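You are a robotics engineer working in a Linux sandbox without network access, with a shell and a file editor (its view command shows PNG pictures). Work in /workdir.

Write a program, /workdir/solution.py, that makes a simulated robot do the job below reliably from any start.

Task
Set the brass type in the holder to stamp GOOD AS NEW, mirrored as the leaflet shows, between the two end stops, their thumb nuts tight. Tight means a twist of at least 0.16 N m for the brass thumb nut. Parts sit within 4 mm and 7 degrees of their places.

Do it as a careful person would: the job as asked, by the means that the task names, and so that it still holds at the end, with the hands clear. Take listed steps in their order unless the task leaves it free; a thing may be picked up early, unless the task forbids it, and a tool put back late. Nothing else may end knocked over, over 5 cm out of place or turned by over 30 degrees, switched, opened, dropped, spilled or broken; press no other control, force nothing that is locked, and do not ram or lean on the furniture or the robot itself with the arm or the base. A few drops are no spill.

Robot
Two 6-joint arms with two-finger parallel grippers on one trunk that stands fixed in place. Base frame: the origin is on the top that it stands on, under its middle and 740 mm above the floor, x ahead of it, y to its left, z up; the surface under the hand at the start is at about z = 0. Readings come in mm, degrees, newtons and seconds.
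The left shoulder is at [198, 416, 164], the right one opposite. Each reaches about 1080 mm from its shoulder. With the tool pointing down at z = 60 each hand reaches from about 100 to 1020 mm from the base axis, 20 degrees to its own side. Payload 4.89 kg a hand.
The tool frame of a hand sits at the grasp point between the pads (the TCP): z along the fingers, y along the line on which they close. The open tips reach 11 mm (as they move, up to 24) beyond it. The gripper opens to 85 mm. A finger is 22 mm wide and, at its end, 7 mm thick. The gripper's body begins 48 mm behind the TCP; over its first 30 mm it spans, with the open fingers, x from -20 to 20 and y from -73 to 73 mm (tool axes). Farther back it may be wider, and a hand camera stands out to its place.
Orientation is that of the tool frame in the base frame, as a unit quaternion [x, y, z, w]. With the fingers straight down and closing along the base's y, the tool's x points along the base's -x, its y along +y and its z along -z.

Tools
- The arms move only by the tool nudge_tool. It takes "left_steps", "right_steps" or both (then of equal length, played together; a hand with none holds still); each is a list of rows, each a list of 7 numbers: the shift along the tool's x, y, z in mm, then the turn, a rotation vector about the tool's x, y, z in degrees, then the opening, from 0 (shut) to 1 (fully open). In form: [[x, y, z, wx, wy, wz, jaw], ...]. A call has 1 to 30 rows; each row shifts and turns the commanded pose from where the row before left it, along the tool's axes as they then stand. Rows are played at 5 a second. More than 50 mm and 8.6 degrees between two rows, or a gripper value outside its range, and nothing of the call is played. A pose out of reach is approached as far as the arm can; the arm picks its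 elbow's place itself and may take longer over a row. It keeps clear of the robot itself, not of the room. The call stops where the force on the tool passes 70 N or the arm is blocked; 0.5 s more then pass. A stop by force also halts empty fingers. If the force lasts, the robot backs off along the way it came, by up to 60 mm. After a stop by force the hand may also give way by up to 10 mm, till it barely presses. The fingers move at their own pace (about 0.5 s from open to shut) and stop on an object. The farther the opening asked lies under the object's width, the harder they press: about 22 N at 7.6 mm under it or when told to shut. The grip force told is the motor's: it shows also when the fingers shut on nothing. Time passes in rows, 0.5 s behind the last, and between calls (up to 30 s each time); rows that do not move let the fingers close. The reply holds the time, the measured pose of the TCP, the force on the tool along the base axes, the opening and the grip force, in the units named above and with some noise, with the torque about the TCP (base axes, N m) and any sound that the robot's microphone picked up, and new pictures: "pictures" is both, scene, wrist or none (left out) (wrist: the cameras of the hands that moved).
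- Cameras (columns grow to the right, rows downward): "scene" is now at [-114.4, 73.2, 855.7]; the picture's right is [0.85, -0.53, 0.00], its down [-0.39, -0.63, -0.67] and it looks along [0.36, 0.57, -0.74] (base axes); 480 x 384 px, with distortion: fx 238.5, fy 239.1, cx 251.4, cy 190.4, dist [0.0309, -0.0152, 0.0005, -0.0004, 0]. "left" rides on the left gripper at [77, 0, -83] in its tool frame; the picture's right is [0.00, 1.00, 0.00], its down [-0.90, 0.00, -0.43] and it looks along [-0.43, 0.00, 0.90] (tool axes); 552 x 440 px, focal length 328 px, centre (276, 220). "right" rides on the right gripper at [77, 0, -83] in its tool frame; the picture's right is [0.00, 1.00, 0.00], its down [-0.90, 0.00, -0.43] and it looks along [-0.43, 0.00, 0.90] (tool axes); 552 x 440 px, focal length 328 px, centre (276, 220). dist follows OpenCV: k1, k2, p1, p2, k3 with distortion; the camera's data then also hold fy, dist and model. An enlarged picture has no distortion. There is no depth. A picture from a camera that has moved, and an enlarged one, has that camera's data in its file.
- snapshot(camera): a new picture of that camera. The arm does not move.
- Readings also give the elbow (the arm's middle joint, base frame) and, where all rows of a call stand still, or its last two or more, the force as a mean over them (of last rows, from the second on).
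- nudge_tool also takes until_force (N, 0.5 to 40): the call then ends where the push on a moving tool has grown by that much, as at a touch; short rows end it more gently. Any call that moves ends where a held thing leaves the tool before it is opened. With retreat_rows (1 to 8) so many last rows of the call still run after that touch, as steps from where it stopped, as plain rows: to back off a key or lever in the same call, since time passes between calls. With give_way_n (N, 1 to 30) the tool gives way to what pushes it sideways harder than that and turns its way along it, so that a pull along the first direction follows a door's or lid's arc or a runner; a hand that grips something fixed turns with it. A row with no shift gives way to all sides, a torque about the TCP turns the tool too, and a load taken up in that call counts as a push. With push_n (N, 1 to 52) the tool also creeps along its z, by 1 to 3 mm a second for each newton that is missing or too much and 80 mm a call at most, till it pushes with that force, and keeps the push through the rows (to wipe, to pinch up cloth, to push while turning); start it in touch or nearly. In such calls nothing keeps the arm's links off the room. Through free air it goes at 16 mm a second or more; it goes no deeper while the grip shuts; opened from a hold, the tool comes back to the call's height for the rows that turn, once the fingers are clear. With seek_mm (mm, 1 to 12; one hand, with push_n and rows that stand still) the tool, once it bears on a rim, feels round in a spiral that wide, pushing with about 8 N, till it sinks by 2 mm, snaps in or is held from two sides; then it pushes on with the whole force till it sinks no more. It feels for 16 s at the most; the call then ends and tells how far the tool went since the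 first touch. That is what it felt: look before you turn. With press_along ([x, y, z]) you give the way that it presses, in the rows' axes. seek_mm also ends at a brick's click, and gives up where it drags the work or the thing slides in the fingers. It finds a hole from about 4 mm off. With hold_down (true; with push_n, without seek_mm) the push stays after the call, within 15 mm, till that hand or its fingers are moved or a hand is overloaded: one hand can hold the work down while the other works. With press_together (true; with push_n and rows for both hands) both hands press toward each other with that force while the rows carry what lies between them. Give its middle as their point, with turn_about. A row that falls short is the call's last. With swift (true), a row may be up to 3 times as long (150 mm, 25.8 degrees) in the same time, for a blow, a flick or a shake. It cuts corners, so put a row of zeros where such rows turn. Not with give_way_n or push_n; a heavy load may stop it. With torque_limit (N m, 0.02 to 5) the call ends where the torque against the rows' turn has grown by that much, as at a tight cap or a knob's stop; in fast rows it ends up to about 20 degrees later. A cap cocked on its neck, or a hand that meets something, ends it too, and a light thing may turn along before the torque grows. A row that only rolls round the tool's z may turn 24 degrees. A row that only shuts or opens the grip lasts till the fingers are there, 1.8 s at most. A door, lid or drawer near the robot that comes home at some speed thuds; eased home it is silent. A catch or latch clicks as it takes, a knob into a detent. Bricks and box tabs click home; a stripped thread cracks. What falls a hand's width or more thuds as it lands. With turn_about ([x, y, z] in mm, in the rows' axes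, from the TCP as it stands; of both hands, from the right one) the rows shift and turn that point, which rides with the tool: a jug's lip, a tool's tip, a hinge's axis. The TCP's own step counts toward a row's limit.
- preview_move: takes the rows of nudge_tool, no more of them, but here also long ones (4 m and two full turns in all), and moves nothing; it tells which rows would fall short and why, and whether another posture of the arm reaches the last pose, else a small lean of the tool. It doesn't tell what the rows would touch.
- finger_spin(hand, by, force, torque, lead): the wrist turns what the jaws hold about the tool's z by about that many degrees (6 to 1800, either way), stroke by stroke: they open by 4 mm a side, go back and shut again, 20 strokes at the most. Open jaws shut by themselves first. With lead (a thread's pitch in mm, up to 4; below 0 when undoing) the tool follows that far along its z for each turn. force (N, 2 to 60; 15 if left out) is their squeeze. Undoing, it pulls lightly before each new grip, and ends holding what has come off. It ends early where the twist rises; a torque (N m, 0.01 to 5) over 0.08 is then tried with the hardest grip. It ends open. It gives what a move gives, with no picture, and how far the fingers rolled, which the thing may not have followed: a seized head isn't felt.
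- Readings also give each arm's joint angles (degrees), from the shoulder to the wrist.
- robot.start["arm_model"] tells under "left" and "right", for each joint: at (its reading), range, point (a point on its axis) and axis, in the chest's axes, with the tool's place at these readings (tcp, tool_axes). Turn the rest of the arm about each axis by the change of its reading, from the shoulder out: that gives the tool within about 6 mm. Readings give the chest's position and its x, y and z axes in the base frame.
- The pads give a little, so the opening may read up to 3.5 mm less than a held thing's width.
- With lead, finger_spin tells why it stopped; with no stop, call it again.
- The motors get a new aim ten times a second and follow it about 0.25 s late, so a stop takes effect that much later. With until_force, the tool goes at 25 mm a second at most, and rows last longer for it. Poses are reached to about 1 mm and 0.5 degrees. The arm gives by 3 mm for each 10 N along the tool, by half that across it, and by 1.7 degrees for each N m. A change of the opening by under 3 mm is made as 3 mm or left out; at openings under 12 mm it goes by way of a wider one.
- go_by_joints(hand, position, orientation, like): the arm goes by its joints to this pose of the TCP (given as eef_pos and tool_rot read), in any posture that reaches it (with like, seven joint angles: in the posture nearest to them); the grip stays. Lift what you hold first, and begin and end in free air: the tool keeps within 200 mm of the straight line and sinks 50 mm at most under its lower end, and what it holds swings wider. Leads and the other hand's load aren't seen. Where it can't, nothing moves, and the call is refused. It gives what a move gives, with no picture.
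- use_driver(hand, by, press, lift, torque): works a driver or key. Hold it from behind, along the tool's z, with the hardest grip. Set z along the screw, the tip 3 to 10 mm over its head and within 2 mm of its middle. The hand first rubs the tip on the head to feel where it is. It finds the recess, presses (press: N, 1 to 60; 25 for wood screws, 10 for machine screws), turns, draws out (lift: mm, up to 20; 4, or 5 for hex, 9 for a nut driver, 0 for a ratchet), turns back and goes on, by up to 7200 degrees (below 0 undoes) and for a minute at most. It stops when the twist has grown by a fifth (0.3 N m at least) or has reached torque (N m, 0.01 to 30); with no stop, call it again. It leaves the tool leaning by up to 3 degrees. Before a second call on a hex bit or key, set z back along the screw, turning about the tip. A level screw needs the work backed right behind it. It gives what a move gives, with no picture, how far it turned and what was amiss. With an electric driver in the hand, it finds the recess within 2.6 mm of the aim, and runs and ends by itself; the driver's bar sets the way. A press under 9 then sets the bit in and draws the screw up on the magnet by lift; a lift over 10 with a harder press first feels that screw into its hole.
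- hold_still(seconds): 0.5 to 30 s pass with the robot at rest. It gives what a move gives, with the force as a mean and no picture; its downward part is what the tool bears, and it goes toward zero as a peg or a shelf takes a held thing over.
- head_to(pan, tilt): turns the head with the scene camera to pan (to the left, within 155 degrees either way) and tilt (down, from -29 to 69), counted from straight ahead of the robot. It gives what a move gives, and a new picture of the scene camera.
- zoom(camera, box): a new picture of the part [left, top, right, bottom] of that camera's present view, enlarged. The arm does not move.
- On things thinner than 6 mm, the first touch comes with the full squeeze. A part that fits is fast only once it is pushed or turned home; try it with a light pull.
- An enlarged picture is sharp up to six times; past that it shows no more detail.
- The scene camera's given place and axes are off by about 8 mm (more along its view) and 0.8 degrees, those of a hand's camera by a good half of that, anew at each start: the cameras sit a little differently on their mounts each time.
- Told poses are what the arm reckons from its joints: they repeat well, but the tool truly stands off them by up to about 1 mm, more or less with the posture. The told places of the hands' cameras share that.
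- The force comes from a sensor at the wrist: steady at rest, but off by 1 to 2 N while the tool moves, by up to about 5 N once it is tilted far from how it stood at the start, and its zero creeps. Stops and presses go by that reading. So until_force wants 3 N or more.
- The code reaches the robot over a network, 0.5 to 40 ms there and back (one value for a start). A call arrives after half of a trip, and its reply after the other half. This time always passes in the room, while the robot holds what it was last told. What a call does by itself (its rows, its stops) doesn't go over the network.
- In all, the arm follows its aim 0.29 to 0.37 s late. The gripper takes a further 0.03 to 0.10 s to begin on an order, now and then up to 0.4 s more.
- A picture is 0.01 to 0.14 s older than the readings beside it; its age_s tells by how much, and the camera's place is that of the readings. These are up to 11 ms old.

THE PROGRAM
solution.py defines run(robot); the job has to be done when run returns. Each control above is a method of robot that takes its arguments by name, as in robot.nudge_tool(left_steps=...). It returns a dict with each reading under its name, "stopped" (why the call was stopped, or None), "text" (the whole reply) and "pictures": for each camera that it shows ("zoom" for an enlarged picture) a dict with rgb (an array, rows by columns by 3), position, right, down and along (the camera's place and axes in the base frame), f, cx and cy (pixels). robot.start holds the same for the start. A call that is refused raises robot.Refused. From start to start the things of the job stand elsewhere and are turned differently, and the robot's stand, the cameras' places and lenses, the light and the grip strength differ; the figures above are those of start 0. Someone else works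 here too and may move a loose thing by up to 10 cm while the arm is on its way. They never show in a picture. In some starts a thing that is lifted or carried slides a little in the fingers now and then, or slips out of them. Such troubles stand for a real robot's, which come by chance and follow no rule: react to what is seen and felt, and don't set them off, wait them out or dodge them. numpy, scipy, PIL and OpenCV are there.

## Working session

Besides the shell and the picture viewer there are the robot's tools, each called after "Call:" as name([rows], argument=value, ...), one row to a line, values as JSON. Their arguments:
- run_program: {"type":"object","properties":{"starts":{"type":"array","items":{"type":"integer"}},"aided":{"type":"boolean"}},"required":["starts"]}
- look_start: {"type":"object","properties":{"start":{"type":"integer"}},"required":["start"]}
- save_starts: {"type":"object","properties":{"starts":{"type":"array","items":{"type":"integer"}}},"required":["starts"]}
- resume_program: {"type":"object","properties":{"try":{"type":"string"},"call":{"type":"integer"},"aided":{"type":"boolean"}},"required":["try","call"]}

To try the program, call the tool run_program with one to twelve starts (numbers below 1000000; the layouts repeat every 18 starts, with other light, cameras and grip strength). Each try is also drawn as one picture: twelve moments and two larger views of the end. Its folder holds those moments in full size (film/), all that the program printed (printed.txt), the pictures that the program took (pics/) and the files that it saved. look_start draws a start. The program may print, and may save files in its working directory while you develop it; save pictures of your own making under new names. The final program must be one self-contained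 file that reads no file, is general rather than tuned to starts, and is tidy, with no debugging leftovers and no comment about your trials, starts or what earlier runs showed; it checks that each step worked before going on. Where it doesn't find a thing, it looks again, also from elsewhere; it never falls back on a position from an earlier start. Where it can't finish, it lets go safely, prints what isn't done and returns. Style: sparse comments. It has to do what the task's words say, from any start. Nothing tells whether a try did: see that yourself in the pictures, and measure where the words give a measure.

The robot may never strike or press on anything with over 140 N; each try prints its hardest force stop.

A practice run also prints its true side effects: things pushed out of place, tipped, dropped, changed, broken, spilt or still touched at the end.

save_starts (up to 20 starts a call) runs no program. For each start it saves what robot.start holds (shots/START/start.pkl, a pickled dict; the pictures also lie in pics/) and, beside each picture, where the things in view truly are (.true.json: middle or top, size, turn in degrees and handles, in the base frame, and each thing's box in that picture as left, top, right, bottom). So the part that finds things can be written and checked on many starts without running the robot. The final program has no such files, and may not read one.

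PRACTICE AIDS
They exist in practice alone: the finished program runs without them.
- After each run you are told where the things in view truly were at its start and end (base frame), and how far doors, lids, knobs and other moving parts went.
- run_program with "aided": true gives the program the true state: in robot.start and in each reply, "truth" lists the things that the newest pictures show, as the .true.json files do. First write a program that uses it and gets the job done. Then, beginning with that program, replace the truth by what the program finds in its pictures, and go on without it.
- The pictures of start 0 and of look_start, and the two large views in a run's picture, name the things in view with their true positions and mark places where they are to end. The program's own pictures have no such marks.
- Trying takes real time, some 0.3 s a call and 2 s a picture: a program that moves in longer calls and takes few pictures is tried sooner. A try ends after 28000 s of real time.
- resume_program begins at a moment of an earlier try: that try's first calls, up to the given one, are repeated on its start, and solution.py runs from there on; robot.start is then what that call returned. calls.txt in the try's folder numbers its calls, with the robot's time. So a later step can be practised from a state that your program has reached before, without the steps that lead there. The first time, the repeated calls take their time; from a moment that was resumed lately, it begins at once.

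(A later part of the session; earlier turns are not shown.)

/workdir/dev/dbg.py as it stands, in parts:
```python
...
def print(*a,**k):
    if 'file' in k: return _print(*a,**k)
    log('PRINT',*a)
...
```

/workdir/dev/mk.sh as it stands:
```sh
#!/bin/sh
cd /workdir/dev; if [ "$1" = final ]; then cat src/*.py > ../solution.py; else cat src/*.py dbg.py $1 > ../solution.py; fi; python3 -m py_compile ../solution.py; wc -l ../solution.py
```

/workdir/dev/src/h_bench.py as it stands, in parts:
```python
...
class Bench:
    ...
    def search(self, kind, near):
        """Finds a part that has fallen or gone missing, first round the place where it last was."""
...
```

Call:
run_program(starts=[173,163,178,179,180,181,182])

```text
start 173: the program ran to its end; ended at 1010 s after 535 calls; force stops 0; side effects: none; picture: runs/053_start173/film.png
truly, at the start (base frame, mm): letter g type middle [245.0, 353.0, 20.0], turned -89.0 degrees; letter o type middle [254.0, -189.0, 20.0], turned -95.0 degrees; letter o type middle [298.0, 408.0, 20.0], turned -89.0 degrees; letter d type middle [316.0, -153.0, 20.0], turned -42.0 degrees; letter s type middle [362.0, -197.0, 20.0], turned -95.0 degrees; letter e type middle [308.0, -193.0, 20.0], turned -95.0 degrees; black end stop middle [397.0, 10.0, 6.0], turned 87.0 degrees; black end stop middle [364.0, 222.0, 6.0], turned 97.0 degrees; brass thumb nut middle [335.0, 58.0, 6.0], turned -111.0 degrees; brass thumb nut middle [342.0, 161.0, 6.0], turned -70.0 degrees; letter l type middle [420.0, -148.0, 20.0], turned -95.0 degrees; leaflet middle [583.0, 100.0, 133.0], turned -90.0 degrees; type board middle [337.0, -168.0, 6.0], turned -95.0 degrees; black rubber heel tip middle [409.0,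 -379.0, 5.0], turned -90.0 degrees; leaflet middle [583.0, -540.0, 133.0], turned -90.0 degrees; dark heel lift middle [319.0, -294.0, 5.0], turned -80.0 degrees
truly, at the end (base frame, mm): letter g type middle [259.0, 14.0, 34.0], turned -90.0 degrees; letter o type middle [259.0, 54.0, 34.0], turned -90.0 degrees; letter o type middle [259.0, 34.0, 34.0], turned -90.0 degrees; letter d type middle [259.0, 73.0, 34.0], turned -90.0 degrees; blank type space middle [259.0, 131.0, 32.0], turned 90.0 degrees; letter a type middle [259.0, 103.0, 34.0], turned -90.0 degrees; letter s type middle [259.0, 118.0, 34.0], turned -90.0 degrees; blank type space middle [259.0, 88.0, 32.0], turned 90.0 degrees; letter n type middle [259.0, 145.0, 34.0], turned -90.0 degrees; letter e type middle [259.0, 161.0, 34.0], turned -90.0 degrees; letter w type middle [259.0, 180.0, 34.0], turned -90.0 degrees; black end stop middle [260.0, 220.0, 28.0], turned 90.0 degrees; black end stop middle [259.0, -20.0, 28.0], turned -90.0 degrees; brass thumb nut middle [259.0, 233.0, 38.0], turned -46.0 degrees; brass thumb nut middle [259.0, -33.0, 38.0], turned 17.0 degrees; letter m type middle [258.0, -135.0, 20.0], turned -95.0 degrees

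start 163: the program ran to its end; ended at 926 s after 543 calls; force stops 0; side effects: none; picture: runs/053_start163/film.png
truly, at the start (base frame, mm): letter g type middle [321.0, 410.0, 20.0], turned -78.0 degrees; letter o type middle [193.0, -152.0, 20.0], turned -84.0 degrees; letter o type middle [363.0, 474.0, 20.0], turned -78.0 degrees; letter d type middle [260.0, -104.0, 20.0], turned -66.0 degrees; letter s type middle [301.0, -140.0, 20.0], turned -84.0 degrees; letter n type middle [282.0, 406.0, 20.0], turned -82.0 degrees; letter e type middle [247.0, -146.0, 20.0], turned -84.0 degrees; letter w type middle [310.0, 463.0, 20.0], turned -78.0 degrees; black end stop middle [453.0, -13.0, 6.0], turned 9.0 degrees; black end stop middle [401.0, 225.0, 6.0], turned 116.0 degrees; brass thumb nut middle [448.0, 104.0, 6.0], turned -82.0 degrees; brass thumb nut middle [391.0, 74.0, 6.0], turned 97.0 degrees; leaflet middle [607.0, 228.0, 133.0], turned -93.0 degrees; letter l type middle [348.0, -80.0, 20.0], turned -84.0 degrees; type board middle [342.0, 442.0, 6.0], turned -78.0 degrees; dark heel lift middle [369.0, -244.0, 5.0], turned -80.0 degrees
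truly, at the end (base frame, mm): letter g type middle [309.0, 65.0, 34.0], turned -90.0 degrees; letter o type middle [309.0, 104.0, 34.0], turned -90.0 degrees; letter o type middle [309.0, 84.0, 34.0], turned 90.0 degrees; letter d type middle [309.0, 123.0, 34.0], turned -90.0 degrees; blank type space middle [309.0, 182.0, 32.0], turned -90.0 degrees; letter a type middle [309.0, 153.0, 34.0], turned -90.0 degrees; letter s type middle [309.0, 168.0, 34.0], turned -90.0 degrees; blank type space middle [309.0, 138.0, 32.0], turned -90.0 degrees; letter n type middle [309.0, 196.0, 34.0], turned -90.0 degrees; letter w type middle [309.0, 231.0, 34.0], turned -90.0 degrees; black end stop middle [309.0, 30.0, 28.0], turned -90.0 degrees; black end stop middle [309.0, 271.0, 28.0], turned 90.0 degrees; brass thumb nut middle [309.0, 283.0, 38.0], turned -9.0 degrees; brass thumb nut middle [309.0, 17.0, 38.0], turned -180.0 degrees; letter l type middle [348.0, -80.0, 20.0], turned -84.0 degrees; type board middle [271.0, -116.0, 6.0], turned -84.0 degrees

start 178: the program ran to its end; ended at 981 s after 535 calls; force stops 0; side effects: none; picture: runs/053_start178/film.png
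truly, at the start (base frame, mm): letter g type middle [165.0, 769.0, 20.0], turned -63.0 degrees; letter o type middle [266.0, 317.0, 20.0], turned -47.0 degrees; letter o type middle [188.0, 841.0, 20.0], turned -63.0 degrees; letter d type middle [312.0, 397.0, 20.0], turned 38.0 degrees; blank type space middle [411.0, 627.0, 10.0], turned 40.0 degrees; letter a type middle [92.0, 792.0, 20.0], turned -63.0 degrees; letter s type middle [363.0, 336.0, 20.0], turned -76.0 degrees; blank type space middle [323.0, 562.0, 10.0], turned -25.0 degrees; letter n type middle [117.0, 744.0, 20.0], turned -63.0 degrees; letter e type middle [311.0, 323.0, 20.0], turned -76.0 degrees; letter w type middle [140.0, 817.0, 20.0], turned -63.0 degrees; black end stop middle [417.0, 495.0, 6.0], turned -111.0 degrees; black end stop middle [369.0, 721.0, 6.0], turned 9.0 degrees; brass thumb nut middle [367.0, 508.0, 6.0], turned 164.0 degrees; brass thumb nut middle [366.0, 567.0, 6.0], turned -77.0 degrees; leaflet middle [583.0, -40.0, 133.0], turned -90.0 degrees
truly, at the end (base frame, mm): letter g type middle [259.0, 515.0, 34.0], turned -90.0 degrees; letter o type middle [259.0, 534.0, 34.0], turned 90.0 degrees; letter o type middle [260.0, 555.0, 34.0], turned -90.0 degrees; letter d type middle [259.0, 574.0, 34.0], turned -90.0 degrees; blank type space middle [260.0, 632.0, 32.0], turned 90.0 degrees; letter a type middle [259.0, 604.0, 34.0], turned -90.0 degrees; letter s type middle [260.0, 619.0, 34.0], turned -90.0 degrees; blank type space middle [260.0, 589.0, 32.0], turned -90.0 degrees; letter w type middle [259.0, 681.0, 34.0], turned -90.0 degrees; black end stop middle [259.0, 721.0, 28.0], turned 90.0 degrees; type board middle [331.0, 355.0, 6.0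], turned -76.0 degrees; leaflet middle [557.0, 710.0, 133.0], turned -88.0 degrees; type board middle [177.0, 805.0, 6.0], turned -63.0 degrees; dark heel lift middle [319.0, 206.0, 5.0], turned -80.0 degrees; cracked heel lift middle [229.0, 206.0, 5.0], turned -78.0 degrees; pale heel lift middle [319.0, 121.0, 5.0], turned -88.0 degrees

start 179: the program ran to its end; ended at 1386 s after 892 calls; force stops 0; side effects: none; picture: runs/053_start179/film.png
truly, at the start (base frame, mm): letter g type middle [238.0, 343.0, 20.0], turned 0.0 degrees; letter o type middle [245.0, -193.0, 20.0], turned -83.0 degrees; letter o type middle [270.0, 403.0, 20.0], turned -63.0 degrees; letter d type middle [292.0, -133.0, 20.0], turned -83.0 degrees; letter a type middle [175.0, 353.0, 20.0], turned -63.0 degrees; letter n type middle [199.0, 305.0, 20.0], turned -63.0 degrees; letter e type middle [299.0, -187.0, 20.0], turned -83.0 degrees; letter w type middle [223.0, 378.0, 20.0], turned -63.0 degrees; black end stop middle [427.0, 110.0, 6.0], turned -73.0 degrees; black end stop middle [342.0, 194.0, 6.0], turned 77.0 degrees; brass thumb nut middle [346.0, 109.0, 6.0], turned 112.0 degrees; leaflet middle [582.0, 143.0, 133.0], turned -89.0 degrees; letter l type middle [400.0, -120.0, 20.0], turned -83.0 degrees; black rubber heel tip middle [409.0, -379.0, 5.0], turned -90.0 degrees; type board middle [322.0, -157.0, 6.0], turned -83.0 degrees; type board middle [259.0, 367.0, 6.0], turned -63.0 degrees
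truly, at the end (base frame, mm): letter g type middle [259.0, 14.0, 34.0], turned -90.0 degrees; letter o type middle [259.0, 34.0, 34.0], turned -90.0 degrees; letter o type middle [259.0, 54.0, 34.0], turned -90.0 degrees; letter d type middle [259.0, 73.0, 34.0], turned -90.0 degrees; blank type space middle [259.0, 131.0, 32.0], turned 90.0 degrees; letter a type middle [259.0, 103.0, 34.0], turned -90.0 degrees; letter s type middle [259.0, 118.0, 34.0], turned -90.0 degrees; blank type space middle [259.0, 88.0, 32.0], turned 90.0 degrees; letter n type middle [259.0, 145.0, 34.0], turned -90.0 degrees; letter e type middle [259.0, 161.0, 34.0], turned -90.0 degrees; letter w type middle [259.0, 180.0, 34.0], turned -90.0 degrees; black end stop middle [260.0, 221.0, 27.0], turned 90.0 degrees; black end stop middle [259.0, -20.0, 27.0], turned -90.0 degrees; brass thumb nut middle [259.0, -33.0, 38.0], turned -54.0 degrees; brass thumb nut middle [259.0, 233.0, 38.0], turned 149.0 degrees; letter m type middle [239.0, -140.0, 20.0], turned -83.0 degrees

start 180: the program ran to its end; ended at 1191 s after 752 calls; force stops 0; side effects: none; picture: runs/053_start180/film.png
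truly, at the start (base frame, mm): letter g type middle [169.0, 789.0, 20.0], turned -104.0 degrees; letter o type middle [246.0, 329.0, 20.0], turned -95.0 degrees; letter o type middle [210.0, 873.0, 20.0], turned -77.0 degrees; letter d type middle [314.0, 387.0, 20.0], turned 144.0 degrees; blank type space middle [163.0, 686.0, 10.0], turned 113.0 degrees; letter a type middle [105.0, 848.0, 20.0], turned -77.0 degrees; letter s type middle [354.0, 319.0, 20.0], turned -95.0 degrees; blank type space middle [331.0, 664.0, 10.0], turned 149.0 degrees; letter n type middle [118.0, 796.0, 20.0], turned -77.0 degrees; letter e type middle [300.0, 324.0, 20.0], turned -95.0 degrees; letter w type middle [158.0, 861.0, 20.0], turned -77.0 degrees; black end stop middle [361.0, 748.0, 6.0], turned 92.0 degrees; brass thumb nut middle [367.0, 538.0, 6.0], turned -95.0 degrees; brass thumb nut middle [347.0, 619.0, 6.0], turned 45.0 degrees; leaflet middle [583.0, -40.0, 133.0], turned -90.0 degrees; black rubber heel tip middle [409.0, 121.0, 5.0], turned -90.0 degrees
truly, at the end (base frame, mm): letter g type middle [259.0, 514.0, 34.0], turned -90.0 degrees; letter o type middle [259.0, 534.0, 34.0], turned -90.0 degrees; letter o type middle [259.0, 554.0, 34.0], turned -90.0 degrees; letter d type middle [259.0, 573.0, 34.0], turned -90.0 degrees; blank type space middle [260.0, 588.0, 32.0], turned 90.0 degrees; letter a type middle [260.0, 602.0, 34.0], turned -90.0 degrees; letter s type middle [259.0, 618.0, 34.0], turned -90.0 degrees; blank type space middle [259.0, 632.0, 32.0], turned 90.0 degrees; letter n type middle [259.0, 646.0, 34.0], turned -90.0 degrees; letter e type middle [260.0, 662.0, 34.0], turned -90.0 degrees; letter w type middle [259.0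, 681.0, 34.0], turned -90.0 degrees; black end stop middle [259.0, 721.0, 28.0], turned 90.0 degrees; brass thumb nut middle [259.0, 733.0, 38.0], turned 146.0 degrees; type board middle [329.0, 348.0, 6.0], turned -95.0 degrees; leaflet middle [567.0, 690.0, 133.0], turned -83.0 degrees; dark heel lift middle [319.0, 206.0, 5.0], turned -80.0 degrees

start 181: the program ran to its end; ended at 1056 s after 521 calls; force stops 0; side effects: none; picture: runs/053_start181/film.png
truly, at the start (base frame, mm): letter g type middle [321.0, 410.0, 20.0], turned -78.0 degrees; letter o type middle [193.0, -152.0, 20.0], turned -84.0 degrees; letter d type middle [260.0, -104.0, 20.0], turned -66.0 degrees; letter s type middle [301.0, -140.0, 20.0], turned -84.0 degrees; letter e type middle [247.0, -146.0, 20.0], turned -84.0 degrees; black end stop middle [453.0, -13.0, 6.0], turned 9.0 degrees; black end stop middle [401.0, 225.0, 6.0], turned 116.0 degrees; brass thumb nut middle [448.0, 104.0, 6.0], turned -82.0 degrees; brass thumb nut middle [391.0, 74.0, 6.0], turned 97.0 degrees; leaflet middle [607.0, 228.0, 133.0], turned -93.0 degrees; letter i type middle [374.0, 421.0, 20.0], turned -78.0 degrees; letter l type middle [348.0, -80.0, 20.0], turned -84.0 degrees; type board middle [342.0, 442.0, 6.0], turned -78.0 degrees; crack filler jar middle [669.0, 750.0, 30.0], turned -64.0 degrees; dark heel lift middle [369.0, -244.0, 5.0], turned -80.0 degrees; type board middle [271.0, -116.0, 6.0], turned -84.0 degrees
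truly, at the end (base frame, mm): letter g type middle [309.0, 64.0, 34.0], turned -90.0 degrees; letter o type middle [309.0, 104.0, 34.0], turned -90.0 degrees; letter o type middle [309.0, 84.0, 34.0], turned 90.0 degrees; letter d type middle [309.0, 123.0, 34.0], turned -90.0 degrees; blank type space middle [309.0, 182.0, 32.0], turned -90.0 degrees; letter a type middle [309.0, 153.0, 34.0], turned -90.0 degrees; letter s type middle [309.0, 169.0, 34.0], turned -90.0 degrees; blank type space middle [309.0, 139.0, 32.0], turned -90.0 degrees; letter n type middle [309.0, 196.0, 34.0], turned -90.0 degrees; letter w type middle [309.0, 231.0, 34.0], turned -90.0 degrees; black end stop middle [309.0, 30.0, 28.0], turned -90.0 degrees; black end stop middle [309.0, 271.0, 28.0], turned 90.0 degrees; brass thumb nut middle [309.0, 17.0, 38.0], turned -8.0 degrees; brass thumb nut middle [309.0, 283.0, 38.0], turned -175.0 degrees; letter l type middle [348.0, -80.0, 20.0], turned -84.0 degrees; type board middle [271.0, -116.0, 6.0], turned -84.0 degrees

start 182: the program ran to its end; ended at 836 s after 500 calls; force stops 0; side effects: none; picture: runs/053_start182/film.png
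truly, at the start (base frame, mm): letter g type middle [275.0, 330.0, 20.0], turned -87.0 degrees; letter o type middle [187.0, -163.0, 20.0], turned -36.0 degrees; letter o type middle [326.0, 387.0, 20.0], turned -87.0 degrees; letter d type middle [249.0, -105.0, 20.0], turned -99.0 degrees; letter s type middle [295.0, -167.0, 20.0], turned -99.0 degrees; letter n type middle [221.0, 327.0, 20.0], turned -87.0 degrees; letter e type middle [241.0, -158.0, 20.0], turned -99.0 degrees; letter w type middle [272.0, 384.0, 20.0], turned -87.0 degrees; black end stop middle [358.0, -17.0, 6.0], turned 18.0 degrees; black end stop middle [397.0, 227.0, 6.0], turned 66.0 degrees; brass thumb nut middle [346.0, 58.0, 6.0], turned 28.0 degrees; brass thumb nut middle [332.0, 152.0, 6.0], turned -83.0 degrees; leaflet middle [583.0, 100.0, 133.0], turned -90.0 degrees; black rubber heel tip middle [409.0, -379.0, 5.0], turned -90.0 degrees; dark heel lift middle [319.0, -294.0, 5.0], turned -80.0 degrees; leaflet middle [583.0, -540.0, 133.0], turned -90.0 degrees
truly, at the end (base frame, mm): letter g type middle [259.0, 14.0, 34.0], turned -90.0 degrees; letter o type middle [259.0, 54.0, 34.0], turned 90.0 degrees; letter o type middle [259.0, 34.0, 34.0], turned -90.0 degrees; letter d type middle [259.0, 73.0, 34.0], turned -90.0 degrees; blank type space middle [259.0, 88.0, 32.0], turned 90.0 degrees; letter a type middle [259.0, 102.0, 34.0], turned -90.0 degrees; letter s type middle [259.0, 118.0, 34.0], turned -90.0 degrees; blank type space middle [259.0, 131.0, 32.0], turned -90.0 degrees; letter n type middle [259.0, 145.0, 34.0], turned -90.0 degrees; letter e type middle [259.0, 161.0, 34.0], turned -90.0 degrees; letter w type middle [260.0, 180.0, 34.0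], turned -90.0 degrees; black end stop middle [259.0, -20.0, 28.0], turned -90.0 degrees; black end stop middle [260.0, 220.0, 28.0], turned 90.0 degrees; brass thumb nut middle [259.0, -33.0, 38.0], turned 101.0 degrees; brass thumb nut middle [259.0, 233.0, 38.0], turned -25.0 degrees; letter l type middle [356.0, -122.0, 20.0], turned -99.0 degrees
```

```bash
cd /workdir; for d in runs/053_*; do echo $d; grep -E "spin|PRINT|STOP|SOUND|end real" $d/log.txt | grep -v "STOP the twist" | python3 -c "
import sys,re
line=''
for l in sys.stdin:
    m=re.search(r'spin \[.*?([\d.]+) *\] -> \[.*, ([\d.]+)\].*rolled: ([\d.]+).*strokes: (\d+)\'\] (.*)',l)
    if m:
        line+=' %s>%s(%d/%s)'%(m[1],m[2],float(m[3]),m[4])
        if m[5]!='None': print(line,m[5][:30]); line=''
    else:
        if line: print(line); line=''
        print(l.rstrip()[:90])
"; done
```

```text
runs/053_start163
 66.2>64.7(450/3) 61.8>59.9(450/4) 60.9>59.6(450/4) 61.5>60.0(450/4) 61.2>59.3(394/5) the twist at the wrist rose to
 382 STOP stopped in row 4 (left hand): the held thing left the tool; the commanded pose i
 382 PRINT the O slipped out of the fingers
 66.>64.8(450/4) 61.2>59.8(450/4) 61.7>59.9(450/4) 61.7>59.9(450/4) 61.7>59.8(370/5) the twist at the wrist rose to
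 926 end real 1011.9 111
runs/053_start173
 66.5>65.5(450/3) 60.8>58.8(450/4) 61.5>61.0(450/4) 61.>58.8(450/4) 61.7>60.3(450/4) 61.1>59.8(450/4) 61.8>61.4(152/5) the twist at the wrist rose to
 66.6>64.8(450/4) 61.1>59.6(450/4) 61.7>60.5(450/4) 60.6>60.0(450/4) 61.>60.0(450/4) 61.1>61.5(167/4) the twist at the wrist rose to
1010 end real 1017.3 103
runs/053_start178
 66.6>64.7(450/4) 61.7>59.5(450/4) 61.5>59.8(450/4) 62.>59.8(450/4) 61.7>60.1(450/6) 61.>60.6(207/4) the twist at the wrist rose to
 472 PRINT the D sits askew in the fingers
 66.2>64.6(450/4) 61.5>59.4(450/4) 61.4>60.0(450/4) 60.8>59.4(450/4) 61.3>59.5(400/5) the twist at the wrist rose to
 981 end real 1036.8 105
runs/053_start179
 133 STOP stopped in row 3 (left hand): it sank and bears again, or is held from two sides
 65.2>63.8(450/3) 61.3>59.9(450/4) 60.9>59.4(450/4) 61.4>60.1(450/4) 61.>59.9(377/5) the twist at the wrist rose to
 416 PRINT the O has been moved
 542 STOP stopped in row 4 (right hand): the held thing left the tool; the commanded pose 
 542 PRINT the A slipped out of the fingers
 669 STOP stopped in row 11 (left hand): the held thing left the tool; the commanded pose 
 669 PRINT the space slipped out of the fingers
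 878 STOP stopped in row 7 (right hand): the held thing left the tool; the commanded pose 
 878 PRINT the N slipped out of the fingers
 931 STOP stopped in row 4 (right hand): the held thing left the tool; the commanded pose 
 931 PRINT the N slipped out of the fingers
1069 STOP stopped in row 4 (right hand): the held thing left the tool; the commanded pose 
1069 PRINT the stop slipped out of the fingers
1089 PRINT the fingers do not get round the stop
 66.4>64.9(450/4) 61.>60.2(450/4) 60.9>59.5(450/4) 61.7>60.4(450/4) 61.6>60.6(361/5) the twist at the wrist rose to
1386 end real 1376.9 225
runs/053_start180
 141 STOP stopped in row 15 (left hand): the held thing left the tool; the commanded pose 
 141 PRINT the nut slipped out of the fingers
 65.6>63.5(450/4) 61.6>59.7(450/4) 61.7>60.5(450/4) 60.5>58.9(450/4) 61.4>60.1(379/5) the twist at the wrist rose to
 694 STOP stopped in row 4 (left hand): the held thing left the tool; the commanded pose i
 694 PRINT the nut slipped out of the fingers
 737 STOP stopped in row 10 (left hand): the held thing left the tool; the commanded pose 
 737 PRINT the nut slipped out of the fingers
 772 STOP stopped in row 3 (left hand): it sank and bears again, or is held from two sides
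 776 PRINT the nut does not take the thread this way up
 920 STOP stopped in row 4 (left hand): the held thing left the tool; the commanded pose i
 920 PRINT the nut slipped out of the fingers
 66.>64.1(450/4) 61.6>59.9(450/4) 61.6>60.1(450/4) 61.3>60.0(450/4) 61.1>59.5(358/5) the twist at the wrist rose to
1191 end real 1229.5 165
runs/053_start181
 65.8>64.6(450/3) 61.4>59.8(450/4) 61.3>60.0(450/4) 61.>59.4(450/4) 61.3>59.5(450/4) 61.1>59.9(450/5) 60.8>61.0(450/4) 61.>59.6(450/5) 61.9>61.7(47/2) the twist at the wrist rose to
 65.8>64.3(450/4) 61.>59.4(450/4) 61.4>59.2(450/4) 61.1>59.6(450/4) 61.4>59.5(420/5) the twist at the wrist rose to
1056 end real 1059.9 100
runs/053_start182
 66.8>65.8(450/3) 61.9>60.4(450/4) 61.3>59.5(450/4) 61.7>60.4(450/4) 61.5>60.2(400/5) the twist at the wrist rose to
 649 STOP stopped in row 3 (right hand): it sank and bears again, or is held from two side
 65.3>64.2(450/4) 61.2>59.6(450/4) 61.6>60.3(450/4) 60.4>60.0(450/4) 60.9>60.4(362/5) the twist at the wrist rose to
 836 end real 912.6 97
```

```bash
cd /workdir; grep -n "finger_spin" runs/053_start181/calls.txt | head -10; grep -n "spin" runs/053_start181/log.txt | sed -n 5,9p | cut -c1-170; cat > solution.py <<'E'
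import numpy as np
def run(robot):
    r=robot.start
    side='right' if r['right_grip_width']<40 and abs(r['right_eef_pos'][2])<100 else 'left'
    w=r[side+'_grip_width']/85
    r=robot.nudge_tool(**{side+'_steps':[[0,0,r[side+'_eef_pos'][2]-59.8,0,0,0,w]]+[[0,0,0,0,0,0,w]]*3})
    print(side,r[side+'_eef_pos'],r[side+'_ft_torque'])
    r=robot.nudge_tool(**{side+'_steps':[[0,0,0,0,0,0,0]]*5}); print(r[side+'_ft_torque'],r[side+'_grip_width'],r[side+'_finger_force'])
    out=[]
    for k in range(26):
        r=robot.nudge_tool(**{side+'_steps':[[0,0,0,0,0,-1.0,0]]}); out.append((r[side+'_joint angles'][-1],r[side+'_ft_torque'][2]))
    print(out)
E
```

```text
122:122 142.6 s finger_spin
125:125 183.2 s finger_spin
128:128 215.8 s finger_spin
131:131 256.4 s finger_spin
134:134 289.4 s finger_spin
137:137 339.9 s finger_spin
140:140 377.1 s finger_spin
143:143 428.6 s finger_spin
146:146 446.4 s finger_spin
495:495 885.4 s finger_spin
29: 259 spin [308.8  16.8  61.3] -> [309.2, 16.5, 59.5] ['fingers rolled: 450.0', 'strokes: 4'] None
30: 292 spin [308.9  16.8  61.1] -> [309.1, 16.6, 59.9] ['fingers rolled: 450.0', 'strokes: 5'] None
31: 343 spin [309.   16.8  60.8] -> [310.1, 16.6, 61.0] ['fingers rolled: 450.0', 'strokes: 4'] None
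32: 380 spin [310.1  16.6  61. ] -> [308.9, 16.1, 59.6] ['fingers rolled: 450.0', 'strokes: 5'] None
33: 431 spin [308.7  16.1  61.9] -> [309.1, 15.4, 61.7] ['fingers rolled: 47.0', 'strokes: 2'] the twist at the wrist rose to the torque asked for
```

Call:
resume_program(try="053_start181", call=146)

```text
start 181: the program ran to its end; ended at 473 s after 28 calls; force stops 0; side effects: type nut0 is still touched; picture: runs/054_start181/film.png
truly, at the start (base frame, mm): letter g type middle [321.0, 410.0, 20.0], turned -78.0 degrees; letter o type middle [193.0, -152.0, 20.0], turned -84.0 degrees; letter d type middle [260.0, -104.0, 20.0], turned -66.0 degrees; letter s type middle [301.0, -140.0, 20.0], turned -84.0 degrees; letter e type middle [247.0, -146.0, 20.0], turned -84.0 degrees; black end stop middle [453.0, -13.0, 6.0], turned 9.0 degrees; black end stop middle [401.0, 225.0, 6.0], turned 116.0 degrees; brass thumb nut middle [448.0, 104.0, 6.0], turned -82.0 degrees; brass thumb nut middle [391.0, 74.0, 6.0], turned 97.0 degrees; leaflet middle [607.0, 228.0, 133.0], turned -93.0 degrees; letter i type middle [374.0, 421.0, 20.0], turned -78.0 degrees; letter l type middle [348.0, -80.0, 20.0], turned -84.0 degrees; type board middle [342.0, 442.0, 6.0], turned -78.0 degrees; crack filler jar middle [669.0, 750.0, 30.0], turned -64.0 degrees; dark heel lift middle [369.0, -244.0, 5.0], turned -80.0 degrees; type board middle [271.0, -116.0, 6.0], turned -84.0 degrees
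truly, at the end (base frame, mm): letter g type middle [321.0, 410.0, 20.0], turned -78.0 degrees; letter o type middle [193.0, -152.0, 20.0], turned -84.0 degrees; letter o type middle [363.0, 474.0, 20.0], turned -78.0 degrees; letter d type middle [260.0, -104.0, 20.0], turned -66.0 degrees; letter a type middle [257.0, 452.0, 20.0], turned -78.0 degrees; letter s type middle [301.0, -140.0, 20.0], turned -84.0 degrees; letter n type middle [282.0, 406.0, 20.0], turned -82.0 degrees; letter e type middle [247.0, -146.0, 20.0], turned -84.0 degrees; letter w type middle [310.0, 463.0, 20.0], turned -78.0 degrees; black end stop middle [309.0, 30.0, 28.0], turned -90.0 degrees; black end stop middle [401.0, 225.0, 6.0], turned 116.0 degrees; letter l type middle [348.0, -80.0, 20.0], turned -84.0 degrees; type board middle [271.0, -116.0, 6.0], turned -84.0 degrees; letter m type middle [187.0, -99.0, 20.0], turned -84.0 degrees; cracked heel lift middle [279.0, -244.0, 5.0], turned -78.0 degrees; dark heel lift middle [369.0, -244.0, 5.0], turned -80.0 degrees
left [309.1, 15.3, 59.3] [0.04, -0.09, 0.0]
[0.01, -0.16, 0.04] 22.4 19.4
[(-39.2, -0.06), (-38.3, -0.09), (-37.2, -0.14), (-36.5, -0.15), (-35.2, -0.21), (-34.4, -0.24), (-33.2, -0.24), (-32.5, -0.22), (-31.3, -0.2), (-30.4, -0.2), (-29.1, -0.19), (-28.3, -0.17), (-27.4, -0.18), (-26.1, -0.11), (-25.4, -0.12), (-24.6, -0.1), (-23.2, -0.13), (-22.4, -0.13), (-21.4, -0.14), (-20.6, -0.09), (-19.5, -0.09), (-18.2, -0.09), (-17.4, -0.07), (-16.5, -0.11), (-15.0, -0.1), (-14.0, -0.08)]
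```

```bash
cd /workdir/dev; cp -r src src_bak_054; ./mk.sh final; cp ../solution.py final_055.py; python3 -m pyflakes ../solution.py 2>&1 | head; awk 'length>120' ../solution.py; grep -n -i -E "open\(|pickle|truth|start[0-9]|debug|TODO|trial|earlier" ../solution.py; cat src/b_view.py src/d_holder.py src/e_calib.py
```

```text
2150 ../solution.py
python3.13: No module named pyflakes


# ---------------------------------------------------------------- pictures

WIDTH, HEIGHT = 552, 440
MOUNT = Pose([77, 0, -83], turn([0, -25.47, 0]) @ rz(90))
MOUNT_SIGMA = vec(4, 4, 6, 0.4, 0.4, 0.4)


def small_move(x):
    return Pose(x[:3], turn(x[3:6]))


class View:
    """A picture of a hand camera, with the arm's correction for that camera's mount."""

    def __init__(self, picture, arm):
        self.arm, self.opening = arm, arm.width
        self.raw = picture["rgb"]
        axes = np.column_stack([picture[k] for k in ("right", "down", "along")])
        self.tool = Pose(arm.pose.p, Rotation.from_matrix(axes @ MOUNT.R.T).as_matrix())
        self.told = self.tool * MOUNT
        self.f, self.blurs, self.held = picture["f"], {}, []
        self.centre = vec(picture["cx"], picture["cy"]) - 0.5

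    def camera(self, error=None):
        return self.told * small_move(self.arm.mount_error if error is None else error)

    def project(self, points, error=None):
        q = self.camera(error).inv()(points)
        return self.centre + self.f * q[..., :2] / np.maximum(q[..., 2:], 1.0)

    def on_plane(self, uv, z):
        cam = self.camera()
        xy = (np.asarray(uv, float) - self.centre) / self.f
        rays = np.concatenate([xy, np.ones_like(xy[..., :1])], -1) @ cam.R.T
        return cam.p + rays * (z - cam.p[2]) / np.minimum(rays[..., 2:], -1e-3)

    def scale(self, point):
        return self.f / max(self.camera().inv()(point)[2], 1.0)

    def inside(self, points, error=None, margin=5):
        uv = self.project(points, error)
        return (uv >= margin).all(-1) & (uv < vec(WIDTH, HEIGHT) - margin).all(-1)

    def shows(self, points):
        return self.inside(points) & (sample(self.gripper, self.project(points)) < 0.5)

    def blurred(self, channel, sigma):
        if (channel, sigma) not in self.blurs:
            self.blurs[channel, sigma] = cv2.GaussianBlur(getattr(self, channel), (0, 0), sigma)
        return self.blurs[channel, sigma]

    def rectify(self, image, pose, half, step):
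        """The image laid on the x-y plane of pose; rows run along x, columns along y."""
        n = np.round(np.broadcast_to(half, 2) / step).astype(int)
        cam = self.camera().inv() * pose
        K = np.array([[self.f, 0, self.centre[0]], [0, self.f, self.centre[1]], [0, 0, 1]])
        H = K @ np.column_stack([cam.R[:, 1] * step, cam.R[:, 0] * step, cam([*(-n * step), 0])])
        return cv2.warpPerspective(image, H, (2 * n[1] + 1, 2 * n[0] + 1),
                                   flags=cv2.INTER_LINEAR | cv2.WARP_INVERSE_MAP)

    @property
    def rgb(self):
        return cv2.GaussianBlur(self.raw.astype(np.float32), (0, 0), 0.7) * self.arm.white

    @cached_property
    def light(self):
        return np.log(self.rgb.mean(2) + 12)

    @cached_property
    def green(self):
        return self.rgb[..., 1].copy()

    @cached_property
    def red(self):
        r, g, b = cv2.split(self.rgb)
        return (r - np.maximum(g, b)) / (r + 25)

    @cached_property
    def yellow(self):
        r, g, b = cv2.split(self.rgb)
        return (np.minimum(r, 1.45 * g) - b) / (r + 15)

    @cached_property
    def glare(self):
        """1 where brass mirrors a lamp and so loses its colour."""
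        r, g, _ = cv2.split(cv2.blur(self.raw, (3, 3)))
        washed_out = (r > 205) & (g > 0.9 * r) & (self.yellow > 0.12)
        return (washed_out | ((r > 240) & (self.yellow > 0.03))).astype(np.float32)

    @cached_property
    def gripper(self):
        mask = np.zeros((HEIGHT, WIDTH), np.uint8)
        for box in finger_boxes(self.opening) + self.held:
            cv2.fillConvexPoly(mask, outline(self.project(self.tool(box.corners(1.0)))), 1)
        return mask


def outline(uv):
    return cv2.convexHull(np.round(np.clip(uv, -9000, 9000)).astype(np.int32))


def sample(image, uv):
    uv = np.asarray(uv, float)
    flat = uv.reshape(-1, 2)
    values = ndimage.map_coordinates(image, [flat[:, 1], flat[:, 0]], np.float32, order=1, mode="nearest")
    return values.reshape(uv.shape[:-1])


def blobs(mask, least):
    count, labels, stats, _ = cv2.connectedComponentsWithStats(mask.astype(np.uint8))
    for i in range(1, count):
        if stats[i, cv2.CC_STAT_AREA] >= least:
            x, y, w, h = stats[i, :4]
            yield np.argwhere(labels[y:y + h, x:x + w] == i)[:, ::-1] + vec(x, y)


class Box:
    def __init__(self, pose, size):
        self.pose, self.half = pose, np.array(size, float) / 2

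    @classmethod
    def between(cls, low, high, frame=Pose()):
        low, high = np.array(low, float), np.array(high, float)
        return cls(frame * Pose((low + high) / 2), abs(high - low))

    def corners(self, grow=0.0):
        return self.pose(np.array(list(itertools.product((-1, 1), repeat=3))) * (self.half + grow))

    def distance(self, points):
        d = abs(self.pose.inv()(points)) - self.half
        return np.linalg.norm(np.maximum(d, 0), axis=-1) + np.minimum(d.max(-1), 0)

    def hides(self, points, eye):
        inv = self.pose.inv()
        start = inv(points)
        ray = inv(eye) - start
        ray = np.where(abs(ray) < 1e-9, 1e-9, ray)
        a, b = (-self.half - start) / ray, (self.half - start) / ray
        return np.maximum(np.minimum(a, b).max(-1), 0) < np.minimum(np.maximum(a, b).min(-1), 1)

    def skin(self, step):
        grid = [np.linspace(-h, h, int(2 * h / step) + 2) for h in self.half]
        points = np.stack(np.meshgrid(*grid), -1).reshape(-1, 3)
        return self.pose(points[(abs(points) >= self.half - 1e-6).any(1)])


def tip_reach(opening):
    """How far the finger tips stand beyond the TCP."""
    return float(np.sqrt(57.15 ** 2 - (opening / 2 - 5) ** 2) - 32.6)


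@lru_cache(64)
def finger_boxes(opening):
    y, z = opening / 2, tip_reach(opening)
    boxes = []
    for s in (-1, 1):
        boxes += [Box.between([-11, s * y, z - 38], [11, s * (y + 7), z]),
                  Box.between([-8, s * (y + 7), z - 38], [8, s * (y + 13), z - 8]),
                  Box.between([-18, s * y, z - 66], [18, s * (y + 30), z - 40])]
    return boxes


@lru_cache(64)
def gripper_boxes(opening):
    side = max(45, opening / 2 + 31)
    return finger_boxes(opening) + [Box.between([-20, -side, -78], [20, side, -48]),
                                    Box.between([-42, -45, -190], [42, 45, -78]),
                                    Box.between([40, -22, -125], [100, 22, -72])]


class Edges:
    """Points on a model's edges. Seen from outside, the channel is higher on the left where sign is 1."""

    def __init__(self):
        self.points, self.tangents = np.zeros((0, 3)), np.zeros((0, 3))
        self.signs, self.channels = np.zeros(0), np.zeros(0, "U8")

    def add(self, points, tangents, channel, sign):
        self.points = np.vstack([self.points, points])
        self.tangents = np.vstack([self.tangents, np.broadcast_to(tangents, points.shape)])
        self.signs = np.append(self.signs, [sign] * len(points))
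        self.channels = np.append(self.channels, [channel] * len(points))
        return self

    def line(self, a, b, count, channel="light", sign=0, trim=1.0):
        a, b = np.array(a, float), np.array(b, float)
        along = (b - a) / norm(b - a)
        return self.add(np.linspace(a + trim * along, b - trim * along, count), along, channel, sign)

    def circle(self, centre, radius, count, channel="light", sign=0):
        a = np.arange(count) * 2 * np.pi / count
        ring = np.column_stack([np.cos(a), np.sin(a), 0 * a])
        return self.add(np.array(centre) + radius * ring, np.cross(UP, ring), channel, sign)

    def where(self, keep):
        out = Edges()
        for name, value in vars(self).items():
            setattr(out, name, value[keep])
        return out


def find_edges(view, edges, pose, error, reach):
    """The image edge nearest to each model point: which were found, where, and their normals."""
    points = pose(edges.points)
    uv = view.project(points, error)
    along = view.project(pose(edges.points + 0.1 * edges.tangents), error) - uv
    along /= np.linalg.norm(along, axis=1, keepdims=True) + 1e-9
    normal = np.column_stack([along[:, 1], -along[:, 0]])
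    scale = view.scale(points.mean(0))
    span = int(max(reach * scale, 2) * 2) + 3
    s = np.arange(-span, span + 1) / 2
    across = uv[:, None, None] + s[:, None, None] * normal[:, None, None]
    across = across + vec(-2, 0, 2)[:, None] * along[:, None, None]
    profile = sample(view.light, across).mean(2)
    linear = np.exp(profile)
    for channel in set(edges.channels) - {"light"}:
        rows = edges.channels == channel
        profile[rows] = sample(getattr(view, channel), across[rows]).mean(2)
        linear[rows] *= profile[rows]
    slope, steep = profile[:, 4:] - profile[:, :-4], linear[:, 4:] - linear[:, :-4]
    rows, last = np.arange(len(uv)), slope.shape[1] - 1
    best = (np.where(edges.signs[:, None] == 0, abs(slope), slope * edges.signs[:, None])
            * (1 - 0.5 * (s[2:-2] / s[-1]) ** 2)).argmax(1)
    signs = np.where(edges.signs == 0, np.sign(slope[rows, best]), edges.signs)
    found = (slope[rows, best] * signs > 0.04) & (best > 0) & (best < last) & view.inside(points, error)
    for _ in range(5):
        best = np.clip(best, 1, last - 1)
        a, b, c = (steep[rows, best + k] * signs for k in (-1, 0, 1))
        offset = s[best + 2] + 0.25 * np.clip((a - c) / np.minimum(a - 2 * b + c, -1e-6), -2, 2)
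        best = best + np.argmax([b, a, c], 0).choose([0, -1, 1])
    return found, uv + offset[:, None] * normal, normal, scale


def fit_edges(sights, x0, sigma, reaches):
    """Fits x so that the edges lie on those in the pictures. A sight is (view, edges, place), where
    place(x) gives the model's pose and the mount's error. Returns x and the share of edges that match."""
    x0, sigma = np.array(x0, float), np.array(sigma, float)
    x = x0.copy()
    sights = [s for s in sights if len(s[1].points)]
    if not sights:
        return x, 0.0
    for reach in reaches:
        hits = [find_edges(view, edges, *place(x), reach) for view, edges, place in sights]

        def misses(x):
            out = []
            for (view, edges, place), (found, uv, normal, scale) in zip(sights, hits):
                pose, error = place(x)
                miss = (view.project(pose(edges.points[found]), error) - uv[found]) * normal[found]
                out.append(miss.sum(1) / scale)
            return np.concatenate(out)

        r = misses(x)
        J = np.column_stack([(misses(x + 0.01 * e) - r) / 0.01 for e in np.eye(len(x))])
        step = np.zeros(len(x))
        for width in (reach, reach / 2, reach / 3, reach / 4, reach / 4):
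            w = 1 / (1 + ((r + J @ step) / width) ** 2) ** 2 / 0.3 ** 2
            step = -np.linalg.solve((J.T * w) @ J + np.diag(sigma ** -2), (J.T * w) @ r + (x - x0) * sigma ** -2)
        x += step
    near = max(0.35, 1.0 / hits[0][3])
    return x, float((abs(misses(x)) < near).sum() / sum(len(s[1].points) for s in sights))


# ---------------------------------------------------------------- the holder
# Its frame stands on the bench: x across the channel, away from the red strip; y along it, to the left.

PLATE_Z, FLOOR_Z, LOW_RAIL_Z, HIGH_RAIL_Z, STUD_Z, STRIP_Z = 8.0, 22.0, 26.0, 32.0, 43.0, 8.45
STUD_Y, LINE_END, HOLDER_END = 133.3, 95.3, 151.4


def strip_edges():
    corners = [[-33.1, -100, STRIP_Z], [-23, -100, STRIP_Z], [-23, 100, STRIP_Z], [-33.1, 100, STRIP_Z]]
    edges = Edges()
    for i, count in enumerate((8, 30, 8, 30)):
        edges.line(corners[i], corners[(i + 1) % 4], count, "red", 1)
    return edges


def holder_edges():
    edges = strip_edges()
    for s in (-1, 1):
        edges.circle([0, s * STUD_Y, STUD_Z], 2.05, 20, sign=-1)
        for x in (12.45, 20.1):
            edges.line([s * x, -LINE_END, HIGH_RAIL_Z], [s * x, LINE_END, HIGH_RAIL_Z], 30)
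        for t in (-1, 1):
            edges.circle([s * 28, t * 135, 10.8], 3, 12, sign=1)
            for x in (12.45, 20.1):
                edges.line([s * x, t * (LINE_END + 4), LOW_RAIL_Z], [s * x, t * HOLDER_END, LOW_RAIL_Z], 10)
            for y, z in ((LINE_END, HIGH_RAIL_Z), (HOLDER_END, LOW_RAIL_Z)):
                edges.line([s * 12.45, t * y, z], [s * 20.1, t * y, z], 4)
    return edges


def holder_boxes(holder):
    boxes = [Box.between([-36, -HOLDER_END, 0], [36, HOLDER_END, PLATE_Z], holder),
             Box.between([-20, -HOLDER_END, 0], [20, HOLDER_END, FLOOR_Z], holder)]
    for s in (-1, 1):
        boxes += [Box.between([s * 12.5, -HOLDER_END, 0], [s * 20, HOLDER_END, LOW_RAIL_Z - 0.1], holder),
                  Box.between([s * 12.5, -LINE_END, 0], [s * 20, LINE_END, HIGH_RAIL_Z - 0.1], holder),
                  Box.between([-3, s * STUD_Y - 3, 0], [3, s * STUD_Y + 3, STUD_Z - 0.1], holder)]
    return boxes


@lru_cache(None)
def holder_skin():
    return np.vstack([box.skin(3) for box in holder_boxes(Pose())])


def unhidden(view, points, boxes):
    eye, seen = view.camera().p, view.shows(points)
    nearer = points + 0.4 * (eye - points) / np.linalg.norm(eye - points, axis=1, keepdims=True)
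    for box in boxes:
        seen &= ~box.hides(nearer, eye)
    return seen


def in_sight(view, edges, pose, boxes=()):
    return edges.where(unhidden(view, pose(edges.points), boxes))


def adjusted(pose, x):
    """The pose shifted by x[:3] along its own axes and turned by x[3] about its z."""
    return pose * Pose(x[:3], rz(x[3]))


def spot_holder(view):
    """The holder's pose from its red strip, or None."""
    found = []
    for uv in itertools.chain(*(blobs(view.red > level, 120) for level in (0.2, 0.32))):
        points = view.on_plane(uv, STRIP_Z)[:, :2]
        centre = points.mean(0)
        along = np.linalg.svd(points - centre, full_matrices=False)[2][0]
        length, width = (points - centre) @ along, (points - centre) @ vec(along[1], -along[0])
        if not (180 < np.ptp(length) < 235 and 5 < np.ptp(width) < 30):
            continue
        centre += along * (length.max() + length.min()) / 2
        for side, shift in itertools.product((0, 180), (24, 28, 32)):
            pose = Pose([*centre, 0], rz(heading(along) - 90 + side)) * Pose([shift, 0, 0])
            for edges, reaches in ((strip_edges(), (8, 5, 3)), (holder_edges(), (1.5, 1.2))):
                sight = (view, in_sight(view, edges, pose, holder_boxes(pose)), lambda x: (adjusted(pose, x), None))
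                x, share = fit_edges([sight], np.zeros(4), [9, 9, 6, 3], reaches)
                pose = adjusted(pose, x)
            if len(sight[1].points) > 150:
                found.append((share, pose))
    share, pose = max(found, key=lambda f: f[0], default=(0, None))
    return pose if share > 0.45 else None


# ---------------------------------------------------------------- camera calibration


def pad_edges(opening):
    y, tip = opening / 2 + 0.07, tip_reach(opening) + (0.55 if opening > 60 else 0)
    top = tip - 37.4
    edges = Edges()
    for s in (-1, 1):
        edges.line([11, s * (y + 6.6), top], [11, s * (y + 6.6), tip - 3], 14)
        edges.line([11, s * (y + 1.55), top], [11, s * (y + 1.55), tip - 3], 14, sign=-s)
        edges.line([11, s * (y + 1.55), top], [11, s * (y + 6.6), top], 6, sign=s, trim=0.7)
        edges.line([-11, s * y, top], [-11, s * y, tip - 4], 14, sign=s)
        edges.line([-7, s * y, tip], [7, s * y, tip], 8, sign=s)
        edges.line([10, s * (y + 0.5), tip - 2], [10, s * (y + 6.6), tip - 2], 6, sign=s)
        edges.line([-11, s * y, top], [-11, s * (y + 2), top], 3, sign=-s, trim=0.5)
    return edges


def edge_score(view, edges, pose, shifts, blur):
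    """How well the edges lie on those in the picture, for each shift of the pose."""
    points = pose(edges.points)
    along = view.project(pose(edges.points + 0.1 * edges.tangents)) - view.project(points)
    along /= np.linalg.norm(along, axis=1, keepdims=True) + 1e-9
    width = max(blur * view.scale(points.mean(0)), 1.0)
    across = width * np.column_stack([along[:, 1], -along[:, 0]])
    uv = view.project(points + shifts[:, None])
    score = np.zeros(len(shifts))
    for channel in set(edges.channels):
        rows = edges.channels == channel
        image = view.blurred(channel, round(width / 2, 1))
        slope = sample(image, uv[:, rows] + across[rows]) - sample(image, uv[:, rows] - across[rows])
        score += np.tanh(np.where(edges.signs[rows] == 0, abs(slope), slope * edges.signs[rows]) / 0.25).sum(1)
    return score / max(len(points), 1)


def grid(*axes):
    return np.stack(np.meshgrid(*axes, indexing="ij"), -1).reshape(-1, len(axes))


def balance_white(view):
    """Gains that make the bench's top a mid grey."""
    pixels = cv2.blur(view.raw.astype(np.float32), (5, 5))[:280:4, ::4].reshape(-1, 3) + 1
    pixels = pixels[pixels.min(1) > np.percentile(pixels.min(1), 50)]
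    view.arm.white = (170 / np.median(pixels, 0)).astype(np.float32)


def calibrate(arm):
    """Finds how the camera sits on its mount from the edges of the finger pads, against several backgrounds."""
    start, best = arm.pose, (0.0, None)
    arm.set_opening(85)
    balance_white(arm.snap())
    for yaw in (0, 60, -60, 120, -120):
        pose = Pose(start.p, rz(yaw) @ start.R)
        if arm.find_path(pose):
            arm.jaw = 1.0
            arm.travel(pose)
            views = [arm.zoom([u, 345], 2.2) for u in (120, WIDTH - 120)]
            arm.set_opening(30)
            error, share = fit_mount(views + [arm.zoom([WIDTH / 2, 330], 1.8)])
            best = max(best, (share, error), key=lambda fit: fit[0])
            if share > 0.93:
                break
    if best[0] < 0.55:
        raise Failed(f"the {arm.side} camera does not show the fingers clearly")
    arm.mount_error, arm.calibrated = best[1], True


def fit_mount(views):
    near = views[-1]
    shifts = grid(np.arange(-14, 14.1, 1.4), np.arange(-14, 14.1, 1.4), np.arange(-24, 24.1, 3))
    score = edge_score(near, pad_edges(near.opening), near.tool, -shifts @ near.told.R.T, 1.2)
    first = np.r_[shifts[score.argmax()], 0, 0, 0]
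    sights = [(v, pad_edges(v.opening).where(v.inside(v.tool(pad_edges(v.opening).points), first)),
               lambda x, v=v: (v.tool, x)) for v in views]
    x, _ = fit_edges(sights[-1:], first, MOUNT_SIGMA, (1.5, 1.2, 1))
    return fit_edges(sights, np.r_[x[:3], 0, 0, 0], MOUNT_SIGMA, (1.5, 1.2, 1, 0.7, 0.5, 0.4))
```

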